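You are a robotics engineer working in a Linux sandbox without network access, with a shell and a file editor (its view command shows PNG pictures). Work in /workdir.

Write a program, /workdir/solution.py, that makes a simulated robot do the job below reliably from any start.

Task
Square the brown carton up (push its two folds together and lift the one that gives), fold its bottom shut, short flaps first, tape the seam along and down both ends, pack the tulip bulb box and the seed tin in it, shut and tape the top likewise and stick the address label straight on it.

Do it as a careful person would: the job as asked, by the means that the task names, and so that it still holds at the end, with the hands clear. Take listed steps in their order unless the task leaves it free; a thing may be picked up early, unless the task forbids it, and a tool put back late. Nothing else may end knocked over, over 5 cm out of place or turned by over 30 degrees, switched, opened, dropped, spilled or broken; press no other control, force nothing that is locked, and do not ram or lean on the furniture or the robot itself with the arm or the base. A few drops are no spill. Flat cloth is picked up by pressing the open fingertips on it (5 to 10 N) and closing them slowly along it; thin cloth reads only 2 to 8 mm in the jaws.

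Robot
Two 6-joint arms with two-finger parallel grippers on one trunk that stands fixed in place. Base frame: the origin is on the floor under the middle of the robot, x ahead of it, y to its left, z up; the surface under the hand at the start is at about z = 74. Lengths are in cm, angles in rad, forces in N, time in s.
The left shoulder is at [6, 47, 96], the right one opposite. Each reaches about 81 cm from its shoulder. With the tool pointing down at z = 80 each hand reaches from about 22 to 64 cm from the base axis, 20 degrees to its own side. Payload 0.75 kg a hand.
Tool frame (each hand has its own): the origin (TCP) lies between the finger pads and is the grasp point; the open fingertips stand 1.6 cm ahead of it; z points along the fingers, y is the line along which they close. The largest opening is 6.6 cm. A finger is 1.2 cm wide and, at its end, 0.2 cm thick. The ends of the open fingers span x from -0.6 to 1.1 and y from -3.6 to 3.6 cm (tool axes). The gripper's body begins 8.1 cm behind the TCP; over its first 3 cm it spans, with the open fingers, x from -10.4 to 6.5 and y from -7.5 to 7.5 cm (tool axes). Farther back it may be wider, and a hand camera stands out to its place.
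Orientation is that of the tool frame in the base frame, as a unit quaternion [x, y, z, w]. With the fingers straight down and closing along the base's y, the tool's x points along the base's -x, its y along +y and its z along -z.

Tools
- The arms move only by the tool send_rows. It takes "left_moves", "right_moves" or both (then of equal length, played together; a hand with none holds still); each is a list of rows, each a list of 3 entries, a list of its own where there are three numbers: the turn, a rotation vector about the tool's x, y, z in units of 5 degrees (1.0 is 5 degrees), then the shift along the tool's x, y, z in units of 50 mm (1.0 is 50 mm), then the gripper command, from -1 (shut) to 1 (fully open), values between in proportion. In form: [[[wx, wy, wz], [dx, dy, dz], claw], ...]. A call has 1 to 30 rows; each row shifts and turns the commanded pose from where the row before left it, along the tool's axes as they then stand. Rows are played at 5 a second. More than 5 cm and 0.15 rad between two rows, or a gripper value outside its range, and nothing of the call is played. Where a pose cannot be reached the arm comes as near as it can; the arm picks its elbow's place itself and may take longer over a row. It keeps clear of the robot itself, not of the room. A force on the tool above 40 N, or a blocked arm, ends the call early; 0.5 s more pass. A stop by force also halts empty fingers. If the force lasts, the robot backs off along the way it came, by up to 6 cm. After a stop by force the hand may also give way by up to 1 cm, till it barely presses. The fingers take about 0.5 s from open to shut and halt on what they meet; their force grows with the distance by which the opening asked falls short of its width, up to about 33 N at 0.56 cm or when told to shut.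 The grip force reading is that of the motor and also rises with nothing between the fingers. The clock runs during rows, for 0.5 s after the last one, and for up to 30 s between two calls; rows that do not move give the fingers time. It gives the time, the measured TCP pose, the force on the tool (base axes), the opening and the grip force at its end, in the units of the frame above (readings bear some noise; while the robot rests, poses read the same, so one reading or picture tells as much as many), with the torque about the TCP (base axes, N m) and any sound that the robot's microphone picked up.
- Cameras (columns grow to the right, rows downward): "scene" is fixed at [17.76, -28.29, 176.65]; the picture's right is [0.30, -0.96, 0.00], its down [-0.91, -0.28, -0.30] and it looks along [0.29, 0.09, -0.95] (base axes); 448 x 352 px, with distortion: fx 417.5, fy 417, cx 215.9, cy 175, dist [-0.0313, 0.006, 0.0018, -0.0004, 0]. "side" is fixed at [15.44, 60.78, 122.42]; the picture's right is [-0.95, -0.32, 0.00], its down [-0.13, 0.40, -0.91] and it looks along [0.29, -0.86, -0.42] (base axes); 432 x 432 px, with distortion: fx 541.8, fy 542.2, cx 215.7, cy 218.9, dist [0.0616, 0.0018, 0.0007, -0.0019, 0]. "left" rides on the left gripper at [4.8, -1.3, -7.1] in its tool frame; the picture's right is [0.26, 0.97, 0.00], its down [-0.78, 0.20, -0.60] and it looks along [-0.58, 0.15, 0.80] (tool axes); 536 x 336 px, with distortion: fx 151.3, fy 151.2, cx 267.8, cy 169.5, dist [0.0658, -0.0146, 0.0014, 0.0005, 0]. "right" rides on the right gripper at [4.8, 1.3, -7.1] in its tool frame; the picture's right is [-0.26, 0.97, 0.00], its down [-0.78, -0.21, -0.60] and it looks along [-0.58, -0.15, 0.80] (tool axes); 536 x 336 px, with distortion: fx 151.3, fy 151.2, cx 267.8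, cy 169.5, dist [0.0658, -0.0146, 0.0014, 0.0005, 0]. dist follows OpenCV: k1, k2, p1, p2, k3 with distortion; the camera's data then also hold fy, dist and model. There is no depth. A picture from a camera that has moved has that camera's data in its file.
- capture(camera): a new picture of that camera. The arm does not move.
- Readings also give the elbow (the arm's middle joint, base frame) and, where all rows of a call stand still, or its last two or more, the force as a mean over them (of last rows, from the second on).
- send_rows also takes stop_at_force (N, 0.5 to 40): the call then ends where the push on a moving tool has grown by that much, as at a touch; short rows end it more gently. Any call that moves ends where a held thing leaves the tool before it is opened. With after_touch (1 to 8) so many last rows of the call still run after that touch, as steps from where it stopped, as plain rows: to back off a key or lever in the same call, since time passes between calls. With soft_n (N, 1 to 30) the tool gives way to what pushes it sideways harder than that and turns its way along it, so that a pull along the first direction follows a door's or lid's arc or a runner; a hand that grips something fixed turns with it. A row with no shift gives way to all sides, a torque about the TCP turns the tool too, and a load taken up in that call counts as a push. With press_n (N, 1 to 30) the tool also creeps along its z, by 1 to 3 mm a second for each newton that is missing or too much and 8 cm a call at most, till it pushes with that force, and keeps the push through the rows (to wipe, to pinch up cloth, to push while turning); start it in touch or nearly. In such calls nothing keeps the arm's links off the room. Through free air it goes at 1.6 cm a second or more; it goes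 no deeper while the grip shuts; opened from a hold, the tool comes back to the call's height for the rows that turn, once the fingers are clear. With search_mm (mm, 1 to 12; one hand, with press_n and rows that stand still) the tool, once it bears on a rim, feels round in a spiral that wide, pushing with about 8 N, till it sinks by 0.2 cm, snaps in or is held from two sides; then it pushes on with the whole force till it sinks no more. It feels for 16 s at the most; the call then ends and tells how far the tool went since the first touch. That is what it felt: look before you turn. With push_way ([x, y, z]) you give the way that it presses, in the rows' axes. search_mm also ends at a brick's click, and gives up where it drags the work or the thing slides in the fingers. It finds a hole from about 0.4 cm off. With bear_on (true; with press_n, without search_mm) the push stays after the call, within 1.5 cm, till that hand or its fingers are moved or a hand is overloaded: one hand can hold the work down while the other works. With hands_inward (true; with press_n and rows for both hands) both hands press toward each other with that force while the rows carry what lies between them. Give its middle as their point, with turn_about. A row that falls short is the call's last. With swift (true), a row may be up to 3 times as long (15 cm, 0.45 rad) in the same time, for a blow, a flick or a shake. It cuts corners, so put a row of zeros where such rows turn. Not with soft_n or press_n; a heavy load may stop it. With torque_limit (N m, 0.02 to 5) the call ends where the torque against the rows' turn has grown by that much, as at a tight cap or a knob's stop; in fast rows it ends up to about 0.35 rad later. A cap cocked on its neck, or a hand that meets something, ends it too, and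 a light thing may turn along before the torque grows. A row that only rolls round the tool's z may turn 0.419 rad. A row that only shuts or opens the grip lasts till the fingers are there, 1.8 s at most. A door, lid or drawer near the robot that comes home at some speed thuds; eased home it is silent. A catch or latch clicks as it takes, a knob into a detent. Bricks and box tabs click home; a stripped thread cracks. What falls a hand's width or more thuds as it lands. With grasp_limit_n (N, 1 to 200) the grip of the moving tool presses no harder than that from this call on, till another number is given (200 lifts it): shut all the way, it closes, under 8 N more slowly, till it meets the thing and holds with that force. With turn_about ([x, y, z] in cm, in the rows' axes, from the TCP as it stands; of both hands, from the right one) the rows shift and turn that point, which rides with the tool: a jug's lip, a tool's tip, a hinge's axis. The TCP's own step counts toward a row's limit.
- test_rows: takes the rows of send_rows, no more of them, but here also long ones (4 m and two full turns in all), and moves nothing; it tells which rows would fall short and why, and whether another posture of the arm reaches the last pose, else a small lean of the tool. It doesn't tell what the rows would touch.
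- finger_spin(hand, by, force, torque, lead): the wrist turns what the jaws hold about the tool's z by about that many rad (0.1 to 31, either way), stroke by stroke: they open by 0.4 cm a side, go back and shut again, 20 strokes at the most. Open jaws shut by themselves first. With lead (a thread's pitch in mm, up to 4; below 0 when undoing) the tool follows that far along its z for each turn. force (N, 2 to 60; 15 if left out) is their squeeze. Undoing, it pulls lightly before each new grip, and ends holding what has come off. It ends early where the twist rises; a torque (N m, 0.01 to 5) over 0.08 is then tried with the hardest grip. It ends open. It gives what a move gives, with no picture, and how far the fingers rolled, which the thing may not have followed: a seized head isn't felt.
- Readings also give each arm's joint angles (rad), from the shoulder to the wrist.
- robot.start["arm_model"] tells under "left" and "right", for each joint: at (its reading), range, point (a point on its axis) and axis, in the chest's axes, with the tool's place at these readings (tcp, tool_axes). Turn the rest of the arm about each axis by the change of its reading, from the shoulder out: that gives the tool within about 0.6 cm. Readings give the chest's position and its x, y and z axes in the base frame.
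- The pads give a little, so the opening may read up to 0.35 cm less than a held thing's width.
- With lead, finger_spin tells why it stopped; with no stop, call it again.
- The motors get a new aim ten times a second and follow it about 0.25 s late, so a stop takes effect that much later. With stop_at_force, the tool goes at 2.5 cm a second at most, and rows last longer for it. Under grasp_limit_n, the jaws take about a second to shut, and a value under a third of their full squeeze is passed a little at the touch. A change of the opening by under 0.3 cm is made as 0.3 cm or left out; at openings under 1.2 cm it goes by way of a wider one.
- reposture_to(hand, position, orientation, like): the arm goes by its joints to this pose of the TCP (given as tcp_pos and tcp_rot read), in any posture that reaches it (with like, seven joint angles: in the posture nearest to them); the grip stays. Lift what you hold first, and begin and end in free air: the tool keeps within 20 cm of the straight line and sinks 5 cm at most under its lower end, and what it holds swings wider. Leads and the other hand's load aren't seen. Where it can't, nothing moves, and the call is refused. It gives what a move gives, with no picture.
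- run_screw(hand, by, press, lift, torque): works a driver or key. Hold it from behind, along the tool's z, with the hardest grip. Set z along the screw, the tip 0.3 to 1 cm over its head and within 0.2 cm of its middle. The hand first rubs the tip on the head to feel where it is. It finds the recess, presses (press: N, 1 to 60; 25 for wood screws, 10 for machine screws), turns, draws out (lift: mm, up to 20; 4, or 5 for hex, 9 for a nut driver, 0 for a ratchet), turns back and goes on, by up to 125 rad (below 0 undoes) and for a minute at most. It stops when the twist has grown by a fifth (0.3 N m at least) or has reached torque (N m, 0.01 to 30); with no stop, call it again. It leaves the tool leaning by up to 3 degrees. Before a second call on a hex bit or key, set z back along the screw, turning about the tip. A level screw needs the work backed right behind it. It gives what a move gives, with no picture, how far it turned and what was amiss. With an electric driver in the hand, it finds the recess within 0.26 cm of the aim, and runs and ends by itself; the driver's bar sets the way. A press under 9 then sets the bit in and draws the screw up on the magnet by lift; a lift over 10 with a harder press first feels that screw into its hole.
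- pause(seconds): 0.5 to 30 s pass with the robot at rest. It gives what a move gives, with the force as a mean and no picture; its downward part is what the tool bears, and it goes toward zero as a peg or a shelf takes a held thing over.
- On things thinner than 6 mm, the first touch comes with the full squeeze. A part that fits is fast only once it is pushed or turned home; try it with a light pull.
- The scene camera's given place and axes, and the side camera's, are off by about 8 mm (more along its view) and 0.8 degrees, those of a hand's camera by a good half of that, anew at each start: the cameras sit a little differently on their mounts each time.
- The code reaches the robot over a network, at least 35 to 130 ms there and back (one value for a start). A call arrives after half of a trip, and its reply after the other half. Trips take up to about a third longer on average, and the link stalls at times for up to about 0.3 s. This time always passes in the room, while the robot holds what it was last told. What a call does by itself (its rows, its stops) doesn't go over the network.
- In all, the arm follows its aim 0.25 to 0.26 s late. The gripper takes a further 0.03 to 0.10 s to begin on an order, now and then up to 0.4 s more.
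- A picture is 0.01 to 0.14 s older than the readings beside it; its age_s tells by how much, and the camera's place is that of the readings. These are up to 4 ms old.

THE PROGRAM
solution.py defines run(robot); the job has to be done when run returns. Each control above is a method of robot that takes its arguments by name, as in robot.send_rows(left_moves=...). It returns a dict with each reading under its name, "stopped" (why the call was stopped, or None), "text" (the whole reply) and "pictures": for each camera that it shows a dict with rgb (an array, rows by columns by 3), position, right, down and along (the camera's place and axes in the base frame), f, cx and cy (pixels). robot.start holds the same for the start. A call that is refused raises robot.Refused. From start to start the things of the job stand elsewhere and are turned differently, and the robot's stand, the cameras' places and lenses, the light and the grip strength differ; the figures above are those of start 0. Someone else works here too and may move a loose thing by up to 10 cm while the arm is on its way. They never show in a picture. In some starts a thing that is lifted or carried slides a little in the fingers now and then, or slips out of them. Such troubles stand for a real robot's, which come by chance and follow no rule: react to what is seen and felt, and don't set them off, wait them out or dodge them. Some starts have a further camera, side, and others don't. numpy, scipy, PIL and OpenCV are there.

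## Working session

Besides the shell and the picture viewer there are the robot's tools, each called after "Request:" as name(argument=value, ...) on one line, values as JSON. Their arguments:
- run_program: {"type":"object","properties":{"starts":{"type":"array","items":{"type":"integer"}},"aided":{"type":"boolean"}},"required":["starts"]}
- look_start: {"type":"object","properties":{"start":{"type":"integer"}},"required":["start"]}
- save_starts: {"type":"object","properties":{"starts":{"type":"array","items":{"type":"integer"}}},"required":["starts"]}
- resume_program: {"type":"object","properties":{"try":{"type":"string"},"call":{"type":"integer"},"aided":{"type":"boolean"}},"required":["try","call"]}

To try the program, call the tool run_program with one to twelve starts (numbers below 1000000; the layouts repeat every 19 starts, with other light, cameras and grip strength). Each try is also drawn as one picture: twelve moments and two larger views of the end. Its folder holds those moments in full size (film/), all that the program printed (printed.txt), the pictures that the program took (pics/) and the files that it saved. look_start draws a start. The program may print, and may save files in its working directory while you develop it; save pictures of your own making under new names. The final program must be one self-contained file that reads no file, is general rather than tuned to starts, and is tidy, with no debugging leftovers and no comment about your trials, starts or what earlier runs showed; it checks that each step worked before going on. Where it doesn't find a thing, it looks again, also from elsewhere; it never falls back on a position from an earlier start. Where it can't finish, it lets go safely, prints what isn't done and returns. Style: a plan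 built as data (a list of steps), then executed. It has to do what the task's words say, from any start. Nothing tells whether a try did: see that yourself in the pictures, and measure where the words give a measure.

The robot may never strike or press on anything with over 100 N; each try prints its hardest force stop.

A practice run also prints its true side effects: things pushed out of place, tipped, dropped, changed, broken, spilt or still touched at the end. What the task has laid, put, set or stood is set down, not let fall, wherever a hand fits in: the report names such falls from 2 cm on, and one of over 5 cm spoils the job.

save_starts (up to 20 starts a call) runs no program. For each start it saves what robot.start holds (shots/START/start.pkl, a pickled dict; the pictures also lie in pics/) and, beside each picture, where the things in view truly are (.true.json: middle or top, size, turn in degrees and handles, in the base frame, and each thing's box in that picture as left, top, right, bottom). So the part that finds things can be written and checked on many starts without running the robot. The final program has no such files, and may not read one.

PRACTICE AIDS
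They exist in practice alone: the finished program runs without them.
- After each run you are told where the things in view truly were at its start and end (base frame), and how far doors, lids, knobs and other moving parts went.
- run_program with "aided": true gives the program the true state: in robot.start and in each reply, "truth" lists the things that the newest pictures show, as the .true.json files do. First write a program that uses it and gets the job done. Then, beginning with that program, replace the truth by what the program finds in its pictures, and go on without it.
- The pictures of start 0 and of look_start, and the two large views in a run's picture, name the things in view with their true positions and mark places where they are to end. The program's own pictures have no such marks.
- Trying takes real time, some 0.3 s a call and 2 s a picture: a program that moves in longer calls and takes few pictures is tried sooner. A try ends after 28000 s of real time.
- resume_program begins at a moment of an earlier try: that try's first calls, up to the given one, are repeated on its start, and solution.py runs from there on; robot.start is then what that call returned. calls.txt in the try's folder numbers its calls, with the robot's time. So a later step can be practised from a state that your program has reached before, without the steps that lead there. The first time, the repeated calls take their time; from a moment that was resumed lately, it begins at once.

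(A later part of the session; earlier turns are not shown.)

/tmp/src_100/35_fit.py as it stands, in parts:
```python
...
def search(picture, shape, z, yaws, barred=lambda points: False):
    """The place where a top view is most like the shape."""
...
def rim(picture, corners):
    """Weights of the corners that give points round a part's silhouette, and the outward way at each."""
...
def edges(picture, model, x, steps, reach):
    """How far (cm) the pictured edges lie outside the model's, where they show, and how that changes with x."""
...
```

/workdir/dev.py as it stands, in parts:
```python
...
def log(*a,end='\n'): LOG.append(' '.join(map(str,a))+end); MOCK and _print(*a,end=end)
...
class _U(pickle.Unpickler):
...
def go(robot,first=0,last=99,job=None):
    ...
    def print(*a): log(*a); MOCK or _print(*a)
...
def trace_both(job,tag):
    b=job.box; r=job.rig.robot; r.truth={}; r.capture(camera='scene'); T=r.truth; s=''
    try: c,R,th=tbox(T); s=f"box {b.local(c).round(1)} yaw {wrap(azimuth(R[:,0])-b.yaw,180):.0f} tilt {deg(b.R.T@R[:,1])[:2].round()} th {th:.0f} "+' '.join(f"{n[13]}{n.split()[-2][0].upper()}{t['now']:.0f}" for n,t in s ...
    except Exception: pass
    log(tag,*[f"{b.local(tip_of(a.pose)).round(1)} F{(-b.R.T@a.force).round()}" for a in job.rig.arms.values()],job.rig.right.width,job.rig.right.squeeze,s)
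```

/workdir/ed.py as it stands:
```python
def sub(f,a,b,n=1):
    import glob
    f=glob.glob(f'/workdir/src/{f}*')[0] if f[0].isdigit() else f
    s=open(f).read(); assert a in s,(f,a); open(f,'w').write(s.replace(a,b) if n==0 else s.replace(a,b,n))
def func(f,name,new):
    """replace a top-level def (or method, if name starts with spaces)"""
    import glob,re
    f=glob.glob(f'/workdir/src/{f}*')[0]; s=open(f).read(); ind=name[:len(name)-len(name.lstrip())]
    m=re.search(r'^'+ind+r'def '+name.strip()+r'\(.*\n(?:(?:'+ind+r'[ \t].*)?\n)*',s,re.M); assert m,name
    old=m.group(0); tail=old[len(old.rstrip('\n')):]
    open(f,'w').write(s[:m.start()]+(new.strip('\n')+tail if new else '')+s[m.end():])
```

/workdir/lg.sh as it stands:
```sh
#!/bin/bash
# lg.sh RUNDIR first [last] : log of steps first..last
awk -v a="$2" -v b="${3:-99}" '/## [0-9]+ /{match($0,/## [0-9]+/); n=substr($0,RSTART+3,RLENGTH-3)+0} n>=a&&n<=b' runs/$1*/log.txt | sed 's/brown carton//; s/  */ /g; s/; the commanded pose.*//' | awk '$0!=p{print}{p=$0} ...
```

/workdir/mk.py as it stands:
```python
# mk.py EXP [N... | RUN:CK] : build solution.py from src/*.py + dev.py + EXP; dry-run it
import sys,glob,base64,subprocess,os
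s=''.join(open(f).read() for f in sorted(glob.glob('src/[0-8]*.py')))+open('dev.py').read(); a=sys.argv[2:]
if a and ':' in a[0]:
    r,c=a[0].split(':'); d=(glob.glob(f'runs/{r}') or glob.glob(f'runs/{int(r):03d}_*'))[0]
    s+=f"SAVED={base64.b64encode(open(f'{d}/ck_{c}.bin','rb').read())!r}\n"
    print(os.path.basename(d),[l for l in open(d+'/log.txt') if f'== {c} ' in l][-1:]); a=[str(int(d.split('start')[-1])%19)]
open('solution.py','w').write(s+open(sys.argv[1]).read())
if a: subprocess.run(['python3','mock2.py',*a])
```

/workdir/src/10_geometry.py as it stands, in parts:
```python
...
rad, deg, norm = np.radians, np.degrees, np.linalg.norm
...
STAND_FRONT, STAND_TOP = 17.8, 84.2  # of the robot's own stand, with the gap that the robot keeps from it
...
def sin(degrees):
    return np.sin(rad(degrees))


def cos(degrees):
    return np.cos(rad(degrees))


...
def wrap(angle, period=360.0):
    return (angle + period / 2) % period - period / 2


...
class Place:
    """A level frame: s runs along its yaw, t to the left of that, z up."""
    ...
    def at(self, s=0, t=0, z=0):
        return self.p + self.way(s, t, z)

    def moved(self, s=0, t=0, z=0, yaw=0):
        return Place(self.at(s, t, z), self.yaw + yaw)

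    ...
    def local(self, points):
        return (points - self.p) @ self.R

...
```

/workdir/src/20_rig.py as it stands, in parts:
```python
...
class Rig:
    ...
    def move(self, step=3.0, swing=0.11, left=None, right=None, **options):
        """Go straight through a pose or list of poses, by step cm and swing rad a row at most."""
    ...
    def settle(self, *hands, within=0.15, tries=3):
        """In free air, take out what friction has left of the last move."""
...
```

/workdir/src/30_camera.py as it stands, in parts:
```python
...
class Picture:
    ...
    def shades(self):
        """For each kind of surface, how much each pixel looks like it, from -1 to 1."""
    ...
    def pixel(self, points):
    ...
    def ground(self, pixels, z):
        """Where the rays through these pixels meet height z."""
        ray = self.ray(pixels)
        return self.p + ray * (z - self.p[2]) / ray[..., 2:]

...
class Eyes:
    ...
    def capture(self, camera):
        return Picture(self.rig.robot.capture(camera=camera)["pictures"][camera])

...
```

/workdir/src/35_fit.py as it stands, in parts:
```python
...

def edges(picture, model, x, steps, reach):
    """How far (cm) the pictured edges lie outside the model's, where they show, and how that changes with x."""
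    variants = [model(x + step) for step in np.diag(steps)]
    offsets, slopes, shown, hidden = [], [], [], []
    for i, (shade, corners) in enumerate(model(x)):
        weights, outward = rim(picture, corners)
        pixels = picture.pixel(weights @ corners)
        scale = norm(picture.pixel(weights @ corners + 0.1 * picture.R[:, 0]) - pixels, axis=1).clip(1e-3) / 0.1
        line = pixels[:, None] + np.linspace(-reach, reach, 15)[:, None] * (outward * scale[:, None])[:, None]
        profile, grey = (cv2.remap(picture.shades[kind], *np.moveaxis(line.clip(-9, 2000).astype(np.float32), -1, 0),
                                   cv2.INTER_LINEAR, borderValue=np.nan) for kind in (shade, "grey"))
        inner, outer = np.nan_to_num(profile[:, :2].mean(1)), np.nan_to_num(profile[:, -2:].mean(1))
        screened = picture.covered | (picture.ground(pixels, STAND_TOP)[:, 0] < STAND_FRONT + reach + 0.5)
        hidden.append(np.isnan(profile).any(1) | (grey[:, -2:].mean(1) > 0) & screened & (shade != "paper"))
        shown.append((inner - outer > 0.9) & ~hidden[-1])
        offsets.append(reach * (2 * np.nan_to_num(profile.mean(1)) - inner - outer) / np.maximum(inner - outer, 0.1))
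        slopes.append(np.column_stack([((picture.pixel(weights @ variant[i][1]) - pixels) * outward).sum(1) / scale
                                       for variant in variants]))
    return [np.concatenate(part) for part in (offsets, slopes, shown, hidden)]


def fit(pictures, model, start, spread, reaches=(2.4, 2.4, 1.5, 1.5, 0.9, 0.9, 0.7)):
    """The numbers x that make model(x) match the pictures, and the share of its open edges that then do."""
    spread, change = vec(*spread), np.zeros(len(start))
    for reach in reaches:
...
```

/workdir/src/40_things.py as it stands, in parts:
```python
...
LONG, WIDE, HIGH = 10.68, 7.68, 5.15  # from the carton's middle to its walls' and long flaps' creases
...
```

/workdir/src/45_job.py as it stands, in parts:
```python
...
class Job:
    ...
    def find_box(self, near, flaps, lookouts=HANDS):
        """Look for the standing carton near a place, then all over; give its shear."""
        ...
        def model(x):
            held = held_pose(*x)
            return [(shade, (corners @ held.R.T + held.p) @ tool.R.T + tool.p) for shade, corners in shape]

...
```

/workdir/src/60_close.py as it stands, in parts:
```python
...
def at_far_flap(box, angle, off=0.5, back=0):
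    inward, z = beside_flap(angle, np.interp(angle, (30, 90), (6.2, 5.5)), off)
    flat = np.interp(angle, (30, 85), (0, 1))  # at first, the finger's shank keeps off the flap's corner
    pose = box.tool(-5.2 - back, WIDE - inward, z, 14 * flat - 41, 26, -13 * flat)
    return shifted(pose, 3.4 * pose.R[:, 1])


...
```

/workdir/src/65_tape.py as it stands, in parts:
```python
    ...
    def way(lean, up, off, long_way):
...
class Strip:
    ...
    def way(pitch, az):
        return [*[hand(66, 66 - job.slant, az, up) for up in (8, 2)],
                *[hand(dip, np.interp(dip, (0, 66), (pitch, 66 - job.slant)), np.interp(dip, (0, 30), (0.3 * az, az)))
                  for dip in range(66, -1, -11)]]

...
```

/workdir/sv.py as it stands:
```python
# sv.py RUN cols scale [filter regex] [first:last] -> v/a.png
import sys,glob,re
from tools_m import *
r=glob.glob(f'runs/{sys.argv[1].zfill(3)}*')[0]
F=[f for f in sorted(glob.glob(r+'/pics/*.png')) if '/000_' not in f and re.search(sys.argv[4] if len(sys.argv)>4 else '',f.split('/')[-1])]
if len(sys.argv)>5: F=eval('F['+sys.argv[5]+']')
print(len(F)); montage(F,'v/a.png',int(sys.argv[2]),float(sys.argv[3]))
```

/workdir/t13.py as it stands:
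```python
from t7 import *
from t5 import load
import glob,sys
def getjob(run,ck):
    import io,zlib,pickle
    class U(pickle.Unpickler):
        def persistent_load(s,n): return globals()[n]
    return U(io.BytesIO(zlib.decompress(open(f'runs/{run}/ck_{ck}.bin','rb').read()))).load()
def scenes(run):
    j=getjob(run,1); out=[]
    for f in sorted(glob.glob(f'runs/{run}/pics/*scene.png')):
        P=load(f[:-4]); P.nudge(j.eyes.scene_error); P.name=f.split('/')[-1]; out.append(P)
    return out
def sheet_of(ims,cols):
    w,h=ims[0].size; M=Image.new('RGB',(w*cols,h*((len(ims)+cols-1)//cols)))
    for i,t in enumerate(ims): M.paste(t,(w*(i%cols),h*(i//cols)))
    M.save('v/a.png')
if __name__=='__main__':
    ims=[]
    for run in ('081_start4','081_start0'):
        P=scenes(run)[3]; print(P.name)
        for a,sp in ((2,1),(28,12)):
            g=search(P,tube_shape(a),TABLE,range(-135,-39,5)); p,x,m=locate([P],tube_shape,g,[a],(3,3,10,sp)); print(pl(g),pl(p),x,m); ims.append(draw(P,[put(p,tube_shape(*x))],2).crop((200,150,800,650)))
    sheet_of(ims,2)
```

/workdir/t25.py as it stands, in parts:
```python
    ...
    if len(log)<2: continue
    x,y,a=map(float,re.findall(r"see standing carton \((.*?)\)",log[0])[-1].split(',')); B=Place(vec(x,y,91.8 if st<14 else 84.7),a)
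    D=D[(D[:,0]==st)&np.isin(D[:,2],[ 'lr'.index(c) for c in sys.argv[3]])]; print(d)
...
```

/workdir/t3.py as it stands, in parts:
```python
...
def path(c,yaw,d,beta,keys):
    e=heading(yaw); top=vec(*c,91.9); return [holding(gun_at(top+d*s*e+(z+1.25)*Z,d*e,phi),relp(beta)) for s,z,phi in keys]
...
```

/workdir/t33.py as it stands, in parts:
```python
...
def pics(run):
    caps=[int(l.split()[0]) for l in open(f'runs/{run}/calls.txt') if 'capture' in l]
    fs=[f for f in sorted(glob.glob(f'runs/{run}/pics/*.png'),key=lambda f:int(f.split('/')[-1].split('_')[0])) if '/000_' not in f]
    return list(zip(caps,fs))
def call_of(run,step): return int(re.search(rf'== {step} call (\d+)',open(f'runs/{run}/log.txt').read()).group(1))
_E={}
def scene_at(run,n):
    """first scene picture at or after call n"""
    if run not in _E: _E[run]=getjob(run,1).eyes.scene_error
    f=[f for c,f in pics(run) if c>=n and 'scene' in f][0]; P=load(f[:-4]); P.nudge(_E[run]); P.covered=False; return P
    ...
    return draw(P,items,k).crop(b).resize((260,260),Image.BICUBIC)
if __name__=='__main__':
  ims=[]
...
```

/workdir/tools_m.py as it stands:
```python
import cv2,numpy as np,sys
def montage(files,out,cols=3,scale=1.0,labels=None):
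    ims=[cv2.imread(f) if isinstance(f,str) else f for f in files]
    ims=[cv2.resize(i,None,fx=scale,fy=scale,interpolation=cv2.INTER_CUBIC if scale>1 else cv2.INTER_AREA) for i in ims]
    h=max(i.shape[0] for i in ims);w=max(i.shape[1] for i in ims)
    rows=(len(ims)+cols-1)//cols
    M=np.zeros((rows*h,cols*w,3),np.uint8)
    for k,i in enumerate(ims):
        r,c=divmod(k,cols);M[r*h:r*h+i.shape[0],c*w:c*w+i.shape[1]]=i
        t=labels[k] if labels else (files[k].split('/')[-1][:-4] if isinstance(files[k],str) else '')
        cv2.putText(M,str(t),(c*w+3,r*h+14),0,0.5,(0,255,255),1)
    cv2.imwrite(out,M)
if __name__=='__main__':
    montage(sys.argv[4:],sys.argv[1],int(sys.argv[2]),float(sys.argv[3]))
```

```bash
cd /workdir && python3 - <<'E'
from ed import *
func('35','edges','''def edges(picture, model, x, steps, reach):
    """How far (cm) the pictured edges lie outside the model's, where they show, and how that changes with x."""
    parts, variants = model(x), [model(x + step) for step in np.diag(steps)]
    hulls = [cv2.convexHull(picture.pixel(corners).astype(np.float32)) for _, corners in parts]
    found = []
    for i, (shade, corners) in enumerate(parts):
        weights, outward = rim(picture, corners)
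        pixels = picture.pixel(weights @ corners)
        scale = norm(picture.pixel(weights @ corners + 0.1 * picture.R[:, 0]) - pixels, axis=1).clip(1e-3) / 0.1
        line = pixels[:, None] + np.linspace(-reach, reach, 15)[:, None] * (outward * scale[:, None])[:, None]
        profile, grey = (cv2.remap(picture.shades[kind], *np.moveaxis(line.clip(-9, 2000).astype(np.float32), -1, 0),
                                   cv2.INTER_LINEAR, borderValue=np.nan) for kind in (shade, "grey"))
        inner, outer = np.nan_to_num(profile[:, :2].mean(1)), np.nan_to_num(profile[:, -2:].mean(1))
        screened = picture.covered | (picture.ground(pixels, STAND_TOP)[:, 0] < STAND_FRONT + reach + 0.5)
        hidden = np.isnan(profile).any(1) | (grey[:, -2:].mean(1) > 0) & screened & (shade != "paper")
        offsets = reach * (2 * np.nan_to_num(profile.mean(1)) - inner - outer) / np.maximum(inner - outer, 0.1)
        slopes = np.column_stack([((picture.pixel(weights @ variant[i][1]) - pixels) * outward).sum(1) / scale
                                  for variant in variants])
        alike = [hull for j, hull in enumerate(hulls) if j != i and parts[j][0] == shade]
        free = [all(cv2.pointPolygonTest(hull, beyond, False) < 0 for hull in alike)
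                for beyond in (pixels + 0.6 * outward * scale[:, None]).tolist()]
        found.append([values[free] for values in (offsets, slopes, (inner - outer > 0.9) & ~hidden, hidden)])
    return [np.concatenate(part) for part in zip(*found)]
''')
E
cat > t36.py <<'E'
# replay find_box at checkpoints
from t33 import *
import os
from multiprocessing import Pool
def last_scene(run,n):
    c=[c for c,f in pics(run) if c<=n and 'scene' in f][-1]; return c,scene_at(run,c)
def one(a):
    run,st=a; j=getjob(run,st); c,P=last_scene(run,call_of(run,st)); P.covered=st in(11,21); old=j.box; out=[]
    j.views=lambda *a:[P]; j.report=lambda name,place,extras,match,picture:out.append((place,extras,match))
    try: j.find_box(old.moved(1,-1,0,4),j.flaps)
    except Trouble: pass
    p,x,m=out[-1]; l=[l for l in open(f'runs/{run}/log.txt') if 'see standing' in l and f'#{c} ' in l]; err=None
    if l and ' wall [' in l[0]:
        l=l[0]; b=[float(v) for v in re.search(r'\((.*?)\)',l).group(1).split(',')]; w=[float(v) for v in re.search(r'wall \[(.*?)\] (\S+)',l).group(1).split()]; dy=float(l.split()[-1])
        B=old if norm(old.p[:2]-b[:2])<0.1 else Place((*b[:2],old.p[2]),b[2]); W=Place(B.at(*w),B.yaw-dy); err=np.r_[p.local(W.p)[:2]*(1,np.sign(w[1]))-(0,WIDE),wrap(p.yaw-W.yaw,180)]
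    return run,st,p,x,m,err
if __name__=='__main__':
    A=[(os.path.basename(d),st) for d in sorted(glob.glob('runs/10[257]_*')) for st in eval(sys.argv[1]) if os.path.exists(f'{d}/ck_{st}.bin')]
    R=Pool(4).map(one,A)
    for st in eval(sys.argv[1]):
        r=[x for x in R if x[1]==st]; E=np.array([x[5] for x in r if x[5] is not None])
        print(st,'m',np.sort([x[4] for x in r])[[0,1,2,3,len(r)//2,-1]],'worst',[x[0][2:].replace('_start','_') for x in sorted(r,key=lambda x:x[4])[:3]],'err med',np.median(E,0),'mad',np.median(abs(E-np.median(E,0)),0),'max',abs(E).max(0))
        if st==8: print('  shear',np.sort([x[3][0] for x in r]).round(1))
E
nproc; export OMP_NUM_THREADS=1; time python3 t36.py "(8,9,11,14,15,18,19,21,24)"
```

```text
2
8 m [0.74 0.75 0.77 0.79 0.88 0.97] worst ['5_20', '7_20', '2_20'] err med [-0.28  0.14 -0.38] mad [0.19 0.21 0.7 ] max [0.79 0.92 1.91]
  shear [-0.1  0.   0.5  0.7  0.9  1.1  1.2  1.3  1.5  1.5  1.6  1.6  1.7  1.7  1.8  1.9  1.9  2.   2.   2.4  2.6  2.8  3.   3.1  3.1  3.2  3.8  5.7  5.8  7.1]
9 m [0.34 0.76 0.78 0.81 0.9  0.96] worst ['7_50', '7_39', '7_40'] err med [-0.18  0.07 -0.56] mad [0.19 0.32 0.57] max [ 1.47  2.36 14.23]
11 m [0.62 0.67 0.71 0.76 0.8  0.93] worst ['7_20', '5_44', '5_46'] err med [-0.2   0.22 -0.21] mad [0.11 0.26 0.56] max [0.61 0.55 1.37]
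14 m [0.71 0.72 0.77 0.79 0.84 0.94] worst ['7_49', '7_20', '5_41'] err med [-0.23  0.24 -0.46] mad [0.06 0.18 0.53] max [0.61 0.42 1.29]
15 m [0.82 0.85 0.91 0.93 0.94 0.97] worst ['5_20', '7_40', '5_46'] err med [-0.49 -0.27 -0.08] mad [0.21 0.19 0.28] max [0.7  0.58 1.25]
18 m [0.87 0.92 0.93 0.94 0.95 0.99] worst ['7_40', '5_41', '7_49'] err med [-0.5  -0.29 -0.29] mad [0.25 0.15 0.59] max [0.79 0.48 1.45]
19 m [0.83 0.85 0.87 0.91 0.93 0.98] worst ['7_39', '7_37', '7_38'] err med [-0.42 -0.32 -0.37] mad [0.19 0.15 0.71] max [0.7  0.49 1.19]
21 m [0.82 0.88 0.89 0.89 0.89 0.93] worst ['7_40', '7_39', '7_38'] err med [-0.45 -0.28 -0.32] mad [0.15 0.1  0.2 ] max [0.7  0.38 1.29]
24 m [0.82 0.83 0.85 0.9  0.91 0.94] worst ['7_49', '7_37', '5_41'] err med [-0.4  -0.28 -0.29] mad [0.2 0.1 0.3] max [0.7  0.48 1.49]
real	0m13.599s
user	0m23.032s
sys	0m0.887s
```

```bash
cd /workdir && cat t26.py; python3 t26.py 107; W=170 ./lg.sh 107_start48 19 21 | head -30;  cat t25.py
```

```text
import numpy as np,glob,cv2,sys,re
exec(open('src/10_geometry.py').read())
np.set_printoptions(suppress=True,precision=1,linewidth=200,formatter={'float':lambda x:f"{x:4.1f}"})
for d in sorted(sum([glob.glob(f'runs/{a}_*') for a in sys.argv[1:]],[])):
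  for st in (9,10,19,20):
    D=np.load(d+'/data.npy'); B=Place(vec(0,0,0),-60)
    D=D[(D[:,0]==st)&(D[:,2]==0)&(np.abs(norm(D[:,27:30],axis=1)-9)<0.01)][:4]
    if len(D): print(d[5:],st,*[((tip_of(forward('left',r[3:9]))-tip_of(forward('left',r[15:21])))@B.R)[1:] for r in D])
107_start20 9 [-0.9  0.1] [ 1.0 -0.4] [ 2.6 -0.3] [-0.9 -0.7]
107_start36 9 [-0.3 -0.1] [ 0.0  0.1] [ 0.1  0.1] [ 0.5  0.6]
107_start37 9 [-0.4 -0.4] [-0.2 -0.2] [-0.8 -0.3] [-0.2  0.2]
107_start37 19 [ 0.1 -0.6] [ 0.2 -0.7] [-0.9 -0.8] [-0.2  0.2]
107_start38 9 [-0.3 -0.2] [-0.1 -0.0] [-0.9 -0.3] [ 0.1  0.2]
107_start38 19 [ 0.1 -0.8] [ 0.5 -0.5] [-0.9 -0.6] [-0.2  0.2]
107_start39 9 [ 0.1 -0.8] [ 1.5  0.4] [-0.8 -0.4] [-0.2  0.2]
107_start39 19 [-0.2 -0.5] [-0.1 -0.3] [-0.7 -0.4] [ 0.1  0.2]
107_start40 9 [-0.1 -0.3] [ 0.1 -0.1] [-0.4 -0.0] [ 0.1  0.1]
107_start40 19 [ 0.2 -0.9] [ 0.3 -0.7] [-0.9 -0.7] [-0.3 -0.0]
107_start42 9 [ 0.0 -0.6] [ 0.4 -0.4] [-0.8 -0.3] [ 0.0  0.4]
107_start42 19 [ 0.0 -0.5] [ 0.7 -0.0] [-1.0 -0.3] [-0.0  0.4]
107_start45 9 [ 0.1 -0.5] [ 2.0  0.6] [ 4.1  0.7]
107_start48 9 [-0.2 -0.7] [ 0.1 -0.3] [-0.7 -0.4] [-0.1  0.2]
107_start48 19 [-0.6 -0.5] [-3.5 -0.5] [-1.8  1.2] [-1.0  2.3]
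107_start49 9 [-0.4  0.1] [-0.3 -0.2] [-0.6 -0.1] [-0.1  0.3]
107_start49 19 [-0.1 -0.2] [ 1.2  0.8] [ 2.6  2.6] [-1.1 -0.5]
## 19 fold the top's far long flap
 l tip [31.2 2.3 86.4] err [ 0.03 -0.12 0.16] [-0.5 -0.3 0.2] F [ 3. -3. -3.] w 0.0
 r tip [ 36.4 -12.1 82.1] err [ 0.06 -0.18 -0.38] [-0.2 0.1 -0.1] F [3. 1. 2.] w 4.18
 backB=90 backT=-3 frontB=90 leftB=90 leftT=95 leftW=88 rightT=89 c=[40.5 -9.7 79.2] yaw=-60 ez=0.00 a=[0. 0. 1.]
 l tip [41.3 -4.6 84.2] err [-0.39 -0.98 2. ] [-1.7 -3.1 -1.6] F [ 0. -0. 17.] w 6.61
 r tip [ 40.4 -19. 96.1] err [0.05 0.03 0.06] [ 0.2 -0.2 -0. ] F [ 0. 0. -4.] w 1.62
 backB=90 frontB=90 frontT=76 leftB=90 leftT=89 leftW=88 rightB=90 rightT=88 c=[40. -9.9 79.2] yaw=-59 ez=0.00 a=[0. 0. 1.]
== 20 call 642 t 988
## 20 fold the top's near long flap
 l tip [41.3 -4.6 84.2] err [-1.28 -1.28 1.32] [-0.9 -5.5 -3.7] F [ 3. -7. 11.] w 6.32
 r tip [ 38.8 -10.7 84.8] err [0.87 0.24 1.93] [ 1.4 0.7 -3.8] F [-1. -5. 37.] w 6.61
 backB=90 backT=61 frontB=90 frontT=90 leftB=90 leftT=90 leftW=88 c=[40. -9.9 79.2] yaw=-59 ez=0.00 a=[0. 0. 1.]
 [ 657 ['stopped in row 1 (right hand): the force on the tool passed its limit at 41 N (the readings are from after the stop)
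Trouble with 'fold the top's near long flap': stopped in row 1 (right hand): the force on the tool passed its limit at 41 N (the readings are from after the stop)
# t25.py RUNDIR step hand : tip, error and force per call in the box frame
import numpy as np,glob,cv2,sys,re
exec(open('src/10_geometry.py').read())
np.set_printoptions(suppress=True,precision=1,linewidth=200,formatter={'float':lambda x:f"{x:5.1f}"})
for d in sorted(glob.glob(f'runs/{sys.argv[1]}')):
    st=int(sys.argv[2]); D=np.load(d+'/data.npy'); log=open(d+'/log.txt').read().split(f'## {st} ')
    if len(log)<2: continue
    x,y,a=map(float,re.findall(r"see standing carton \((.*?)\)",log[0])[-1].split(',')); B=Place(vec(x,y,91.8 if st<14 else 84.7),a)
    D=D[(D[:,0]==st)&np.isin(D[:,2],[ 'lr'.index(c) for c in sys.argv[3]])]; print(d)
    if len(sys.argv)>4: D=eval('D['+sys.argv[4]+']')
    for r in D:
        h=HANDS[int(r[2])]; P,Q=forward(h,r[3:9]),forward(h,r[15:21])
        print(int(r[1]),h[0],B.local(tip_of(Q)),'err',(tip_of(P)-tip_of(Q))@B.R,'push',r[27:30]@B.R,'F',-r[21:24]@B.R)
```

```bash
cd /workdir && cat > e2.py <<'E'
TRACE=set()
def fold_far_flap(job):
    rig, box = job.rig, job.box
    rig.move(left=[at_far_flap(box, 0, off, back) for off, back in ((2.5, 12), (2.5, 3), (2, 0))], grip={"left": 1})
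    rig.settle("left")
    rig.move(left=at_far_flap(box, 0)); trace_both(job,0)
    for angle in (10,20,32,45,57,70):
        rig.move(left=at_far_flap(box, angle), step=0.7, push={"left": -9*min(1,angle/20) * box.way(0, cos(angle), sin(angle))}); trace_both(job,angle)
        if angle in (20,45,70): [rig.robot.capture(camera=c) for c in ('left','right','side')]
    raise KeyError
def run(robot):
    go(robot,9,10)
E
python3 mk.py e2.py 107_start45:9 | tail -1 | cut -c1-200; ls runs/107_start45/pics | head -8 | tr '\n' ' '
```

```text
107_start45 ['== 9 call 235 t 388\n']
000_left.json 000_left.png 000_right.json 000_right.png 000_scene.json 000_scene.png 000_side.json 000_side.png 
```

Request:
resume_program(try="107_start45", call=235, aided=true)

```text
start 45: the program ran to its end; ended at 446 s after 53 calls; force stops 0; side effects: order carton back bottom is still touched; order carton left bottom is still touched; order carton right bottom is still touched; picture: runs/109_start45/film.png
truly, at the start (base frame, cm): brown carton middle [35.8, -10.6, 74.2], turned -88.0 degrees; tulip bulb box middle [29.3, 10.2, 77.5], turned 1.0 degrees; brown carton inside top [31.4, -10.8, 81.8], turned -88.0 degrees; seed tin middle [27.2, 18.5, 77.7], turned -98.0 degrees; address label middle [48.2, 11.4, 81.5], turned -112.0 degrees; label feeder middle [50.6, 10.4, 77.7], turned -112.0 degrees; brown carton left bottom flap middle [27.2, -7.9, 74.8], turned to 0.0 degrees (shut 90.0, open 0.0); brown carton front bottom flap middle [26.9, -10.9, 74.2], turned to 0.0 degrees (shut 90.0, open 0.0); brown carton left wall middle [35.7, -7.6, 74.8], turned to 2.0 degrees (shut 90.0, open 0.0); brown carton left top flap middle [44.2, -7.2, 74.8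], turned to 0.0 degrees (shut 90.0, open 0.0); brown carton back bottom flap middle [27.5, -25.9, 75.1], turned to 0.0 degrees (shut 90.0, open 0.0); brown carton back wall middle [36.4, -25.6, 75.1], turned to 178.0 degrees (shut 90.0, open 0.0); brown carton front top flap middle [44.7, -10.2, 74.2], turned to 0.0 degrees (shut 90.0, open 0.0); brown carton right bottom flap middle [28.0, -28.9, 74.4], turned to -0.0 degrees (shut 90.0, open 0.0); brown carton right wall middle [36.5, -28.6, 74.4], turned to 2.0 degrees (shut 90.0, open 0.0); brown carton back top flap middle [45.3, -25.2, 75.1], turned to 0.0 degrees (shut 90.0, open 0.0)
truly, at the end (base frame, cm): brown carton middle [30.0, -15.9, 86.7], turned -59.0 degrees; tulip bulb box middle [49.6, 26.0, 77.5], turned 2.0 degrees; brown carton inside top [36.6, -12.0, 91.1], turned -59.0 degrees; seed tin middle [36.0, 31.8, 77.7], turned -98.0 degrees; address label middle [48.2, 11.4, 81.5], turned -112.0 degrees; brown carton back bottom flap middle [40.3, -10.3, 92.7], turned to 74.9 degrees (shut 90.0, open 0.0); brown carton left bottom flap middle [33.1, -6.3, 91.2], turned to 91.9 degrees (shut 90.0, open 0.0); brown carton front bottom flap middle [29.5, -16.2, 95.5], turned to -8.9 degrees (shut 90.0, open 0.0); brown carton right bottom flap middle [40.3, -18.0, 91.4], turned to 89.1 degrees (shut 90.0, open 0.0); brown carton back wall middle [43.4, -8.4, 86.6], turned to 91.7 degrees (shut 90.0, open 0.0); brown carton left wall middle [31.3, -3.0, 86.6], turned to 88.3 degrees (shut 90.0, open 0.0); brown carton right wall middle [42.2, -21.4, 86.7], turned to 88.3 degrees (shut 90.0, open 0.0); brown carton front top flap middle [30.1, -15.8, 77.8], turned to 1.6 degrees (shut 90.0, open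 0.0); brown carton back top flap middle [43.4, -8.4, 77.8], turned to 0.1 degrees (shut 90.0, open 0.0); brown carton left top flap middle [31.3, -3.0, 78.2], turned to 0.0 degrees (shut 90.0, open 0.0); brown carton right top flap middle [42.1, -21.4, 78.2], turned to -0.0 degrees (shut 90.0, open 0.0)
truly, parts that move: brown carton left bottom flap turns from 90 (shut) to 0 (open) degrees: 0 at the start, 0 to 91.9 on the way, 91.9 at the end; brown carton front bottom flap turns from 90 (shut) to 0 (open) degrees: 0 at the start, -9 to 0.3 on the way, -8.9 at the end; brown carton left wall turns from 90 (shut) to 0 (open) degrees: 2 at the start, 2 to 135 on the way, 88.3 at the end; brown carton left top flap turns from 90 (shut) to 0 (open) degrees: 0 at the start, 0 to 0 on the way, 0 at the end; brown carton back bottom flap turns from 90 (shut) to 0 (open) degrees: 0 at the start, -10.8 to 74.9 on the way, 74.9 at the end; brown carton back wall turns from 90 (shut) to 0 (open) degrees: 178 at the start, 45 to 178 on the way, 91.7 at the end; brown carton front top flap turns from 90 (shut) to 0 (open) degrees: 0 at the start, -0.3 to 1.6 on the way, 1.6 at the end; brown carton right bottom flap turns from 90 (shut) to 0 (open) degrees: -0 at the start, -0 to 131.1 on the way, 89.1 at the end
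CRASH KeyError()
```

```bash
cd /workdir && grep -v "^ *File\|^    " runs/109*/log.txt | cut -c1-200; python3 sv.py 109 3 0.9 'left|right|side'
```

```text
## 9 fold the bottom's far long flap
0 [-2.9 10.7  5.8] F[-10.  -4.   2.] [ 0.  -2.6 -1.5] F[-0. -0. -6.] 4.74 0.0 box [-0.2 -0.6 -5.2] yaw -0 tilt [0. 0.] th 88 fB-9 lB89 rB86
10 [-2.9  9.5  5.6] F[-8. -6. -0.] [ 0.1 -2.6 -1.5] F[-1.  1. -5.] 4.73 0.1 box [-0.2 -0.7 -5.2] yaw -0 tilt [0. 0.] th 88 bB7 fB-9 lB89 rB87
20 [-3.   8.4  5.4] F[-7. -9. -0.] [ 0.  -2.8 -1.5] F[-3.  4. -5.] 4.73 0.0 box [-0.2 -0.8 -5.2] yaw 0 tilt [0. 0.] th 88 bB16 fB-9 lB90 rB87
32 [-3.   7.7  5.2] F[ -4. -10.  -3.] [-0.  -2.8 -1.5] F[-2.  6. -6.] 4.73 0.1 box [-0.3 -0.9 -5.2] yaw 1 tilt [0. 0.] th 88 bB23 fB-9 lB90 rB87
45 [-3.2  6.7  4.2] F[-3. -8. -5.] [-0.  -2.8 -1.6] F[-2.  5. -3.] 4.72 0.1 box [-0.2 -0.9 -5.2] yaw 1 tilt [0. 0.] th 88 bB41 fB-9 lB91 rB88
57 [-3.3  5.8  2.9] F[-5. -6. -4.] [ 0.  -2.9 -1.8] F[-0.  3. -2.] 4.72 0.1 box [-0.2 -0.9 -5.2] yaw 1 tilt [0. 0.] th 88 bB58 fB-9 lB91 rB88
70 [-3.6  5.   1.7] F[-5. -4. -5.] [-0.  -2.9 -1.8] F[-0.  0. -0.] 4.7 0.0 box [-0.3 -0.9 -5.1] yaw 1 tilt [0. 0.] th 88 bB74 fB-9 lB92 rB89
CRASH KeyError()
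Traceback (most recent call last):
KeyError

9
```

View /workdir/v/a.png

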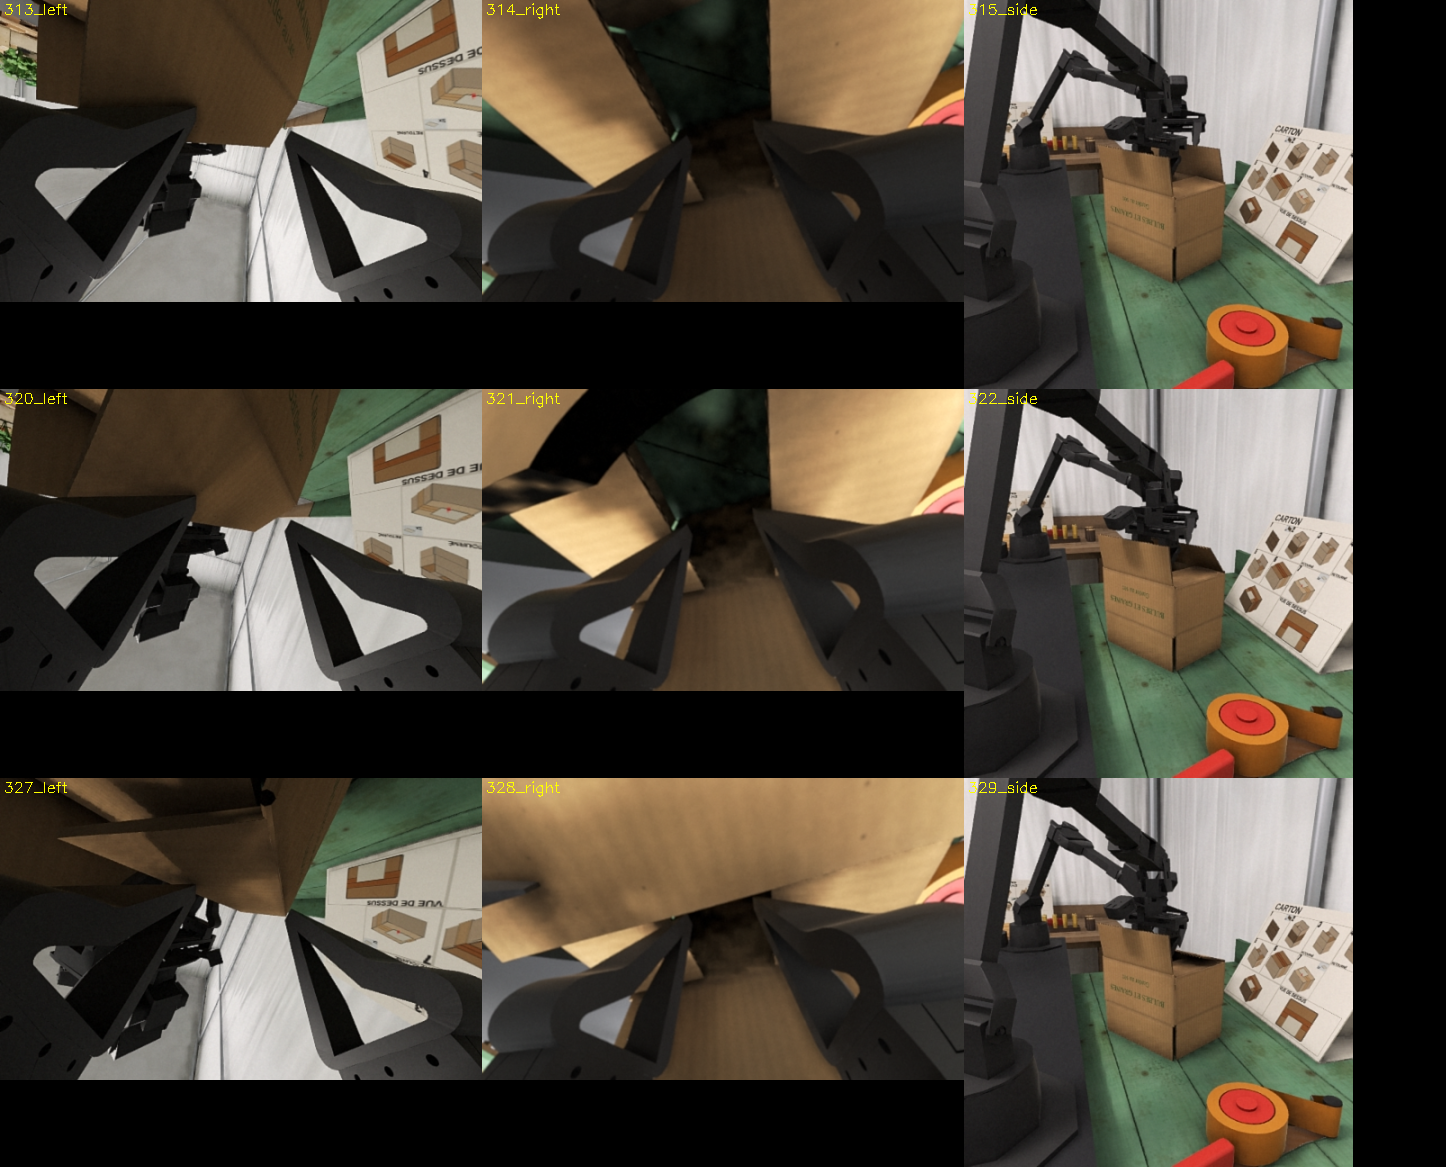

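```bash
cd /workdir && cat > t37.sh <<'E'
for d in runs/$1_*; do for st in 9 19; do W=400 ./lg.sh $(basename $d) $st $st | awk -v d=$(basename $d) -v st=$st '/^##/{if(o)print o; o=d" "st; n=0} /r tip/&&n==0{gsub(/[][]/," "); o=o" z "($5+$9-(st==9?91.75:84.4))" w "$NF} /leftW/&&n==0{n=1; for(i=1;i<=NF;i++) if($i~(st==9?"B=":"T=")||$i~/W=/)o=o" "$i} /Trouble/{o=o" JAM"} END{if(o)print o}'; done; done | sed 's/left/l/g; s/right/r/g; s/front/f/g; s/back/b/g; s/_start/ /'
E
bash t37.sh 107; W=200 ./lg.sh 107_start45 9 9 | head -8;  python3 t25.py 107_start45 9 l '[-14:]'
```

```text
107 20 9 z -2.27 w 5.19 lB=98 lW=88 rB=111 JAM
107 20 9 z -0.86 w 5.15 bB=3 lB=84 lW=89 rB=91 JAM
107 20 9 z -0.95 w 5.3 bB=19 lB=86 lW=88 rB=94
107 36 9 z -1.11 w 5.01 lB=88 lW=88 rB=87
107 37 9 z -2.04 w 4.37 lB=89 lW=88 rB=89
107 37 19 z -2.34 w 4.28 lT=91 lW=88 rT=92
107 38 9 z -1.96 w 4.62 lB=94 lW=88 rB=88
107 38 19 z -1.74 w 4.6 lT=91 lW=88 rT=89
107 39 9 z -1.21 w 4.88 lB=88 lW=88 rB=85
107 39 19 z -1.97 w 4.54 lT=92 lW=89 rT=88
107 40 9 z -1.49 w 4.8 fB=-8 lB=87 lW=88 rB=86
107 40 19 z -1.69 w 4.68 lT=90 lW=88 rT=85
107 42 9 z -1.37 w 4.8 lB=88 lW=89 rB=87
107 42 19 z -1.17 w 4.84 lT=88 lW=89 rT=84
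107 45 9 z 0.14 w 5.65 fB=-9 lB=80 lW=88 rB=82 JAM
107 48 9 z -2.18 w 4.32 lB=91 lW=88 rB=90
107 48 19 z -2.68 w 4.18 bT=-3 lT=95 lW=88 rT=89
107 49 9 z -2.66 w 4.21 lB=94 lW=88 rB=93
107 49 19 z -2.82 w 3.71 lT=97 lW=88 rT=82 JAM
107 49 19 z -2.33 w 4.25 fT=10 lT=97 lW=89 rT=84
107 50 9 JAM
## 9 fold the bottom's far long flap
 l tip [30.1 1.1 93.7] err [-0.16 -0.15 0.34] [-0.1 -0.3 0.3] F [ 3. -4. -2.] w 0.0
 r tip [ 35.3 -13.3 91.2] err [0.37 0.04 0.69] [ 0.8 -0.4 -1.5] F [ 2. -1. 3.] w 5.65
 frontB=-9 leftB=80 leftW=88 rightB=82 c=[ 36.8 -12.2 86.6] yaw=-60 ez=0.00 a=[ 0. 0. -1.]
Trouble with 'fold the bottom's far long flap': the far flap is jammed
runs/107_start45Traceback (most recent call last):
  File "/workdir/t25.py", line 10, in <module>
    if len(sys.argv)>4: D=eval('D['+sys.argv[4]+']')
                          ~~~~^^^^^^^^^^^^^^^^^^^^^^
  File "<string>", line 1
    D[[-14:]]
          ^
SyntaxError: invalid syntax
```

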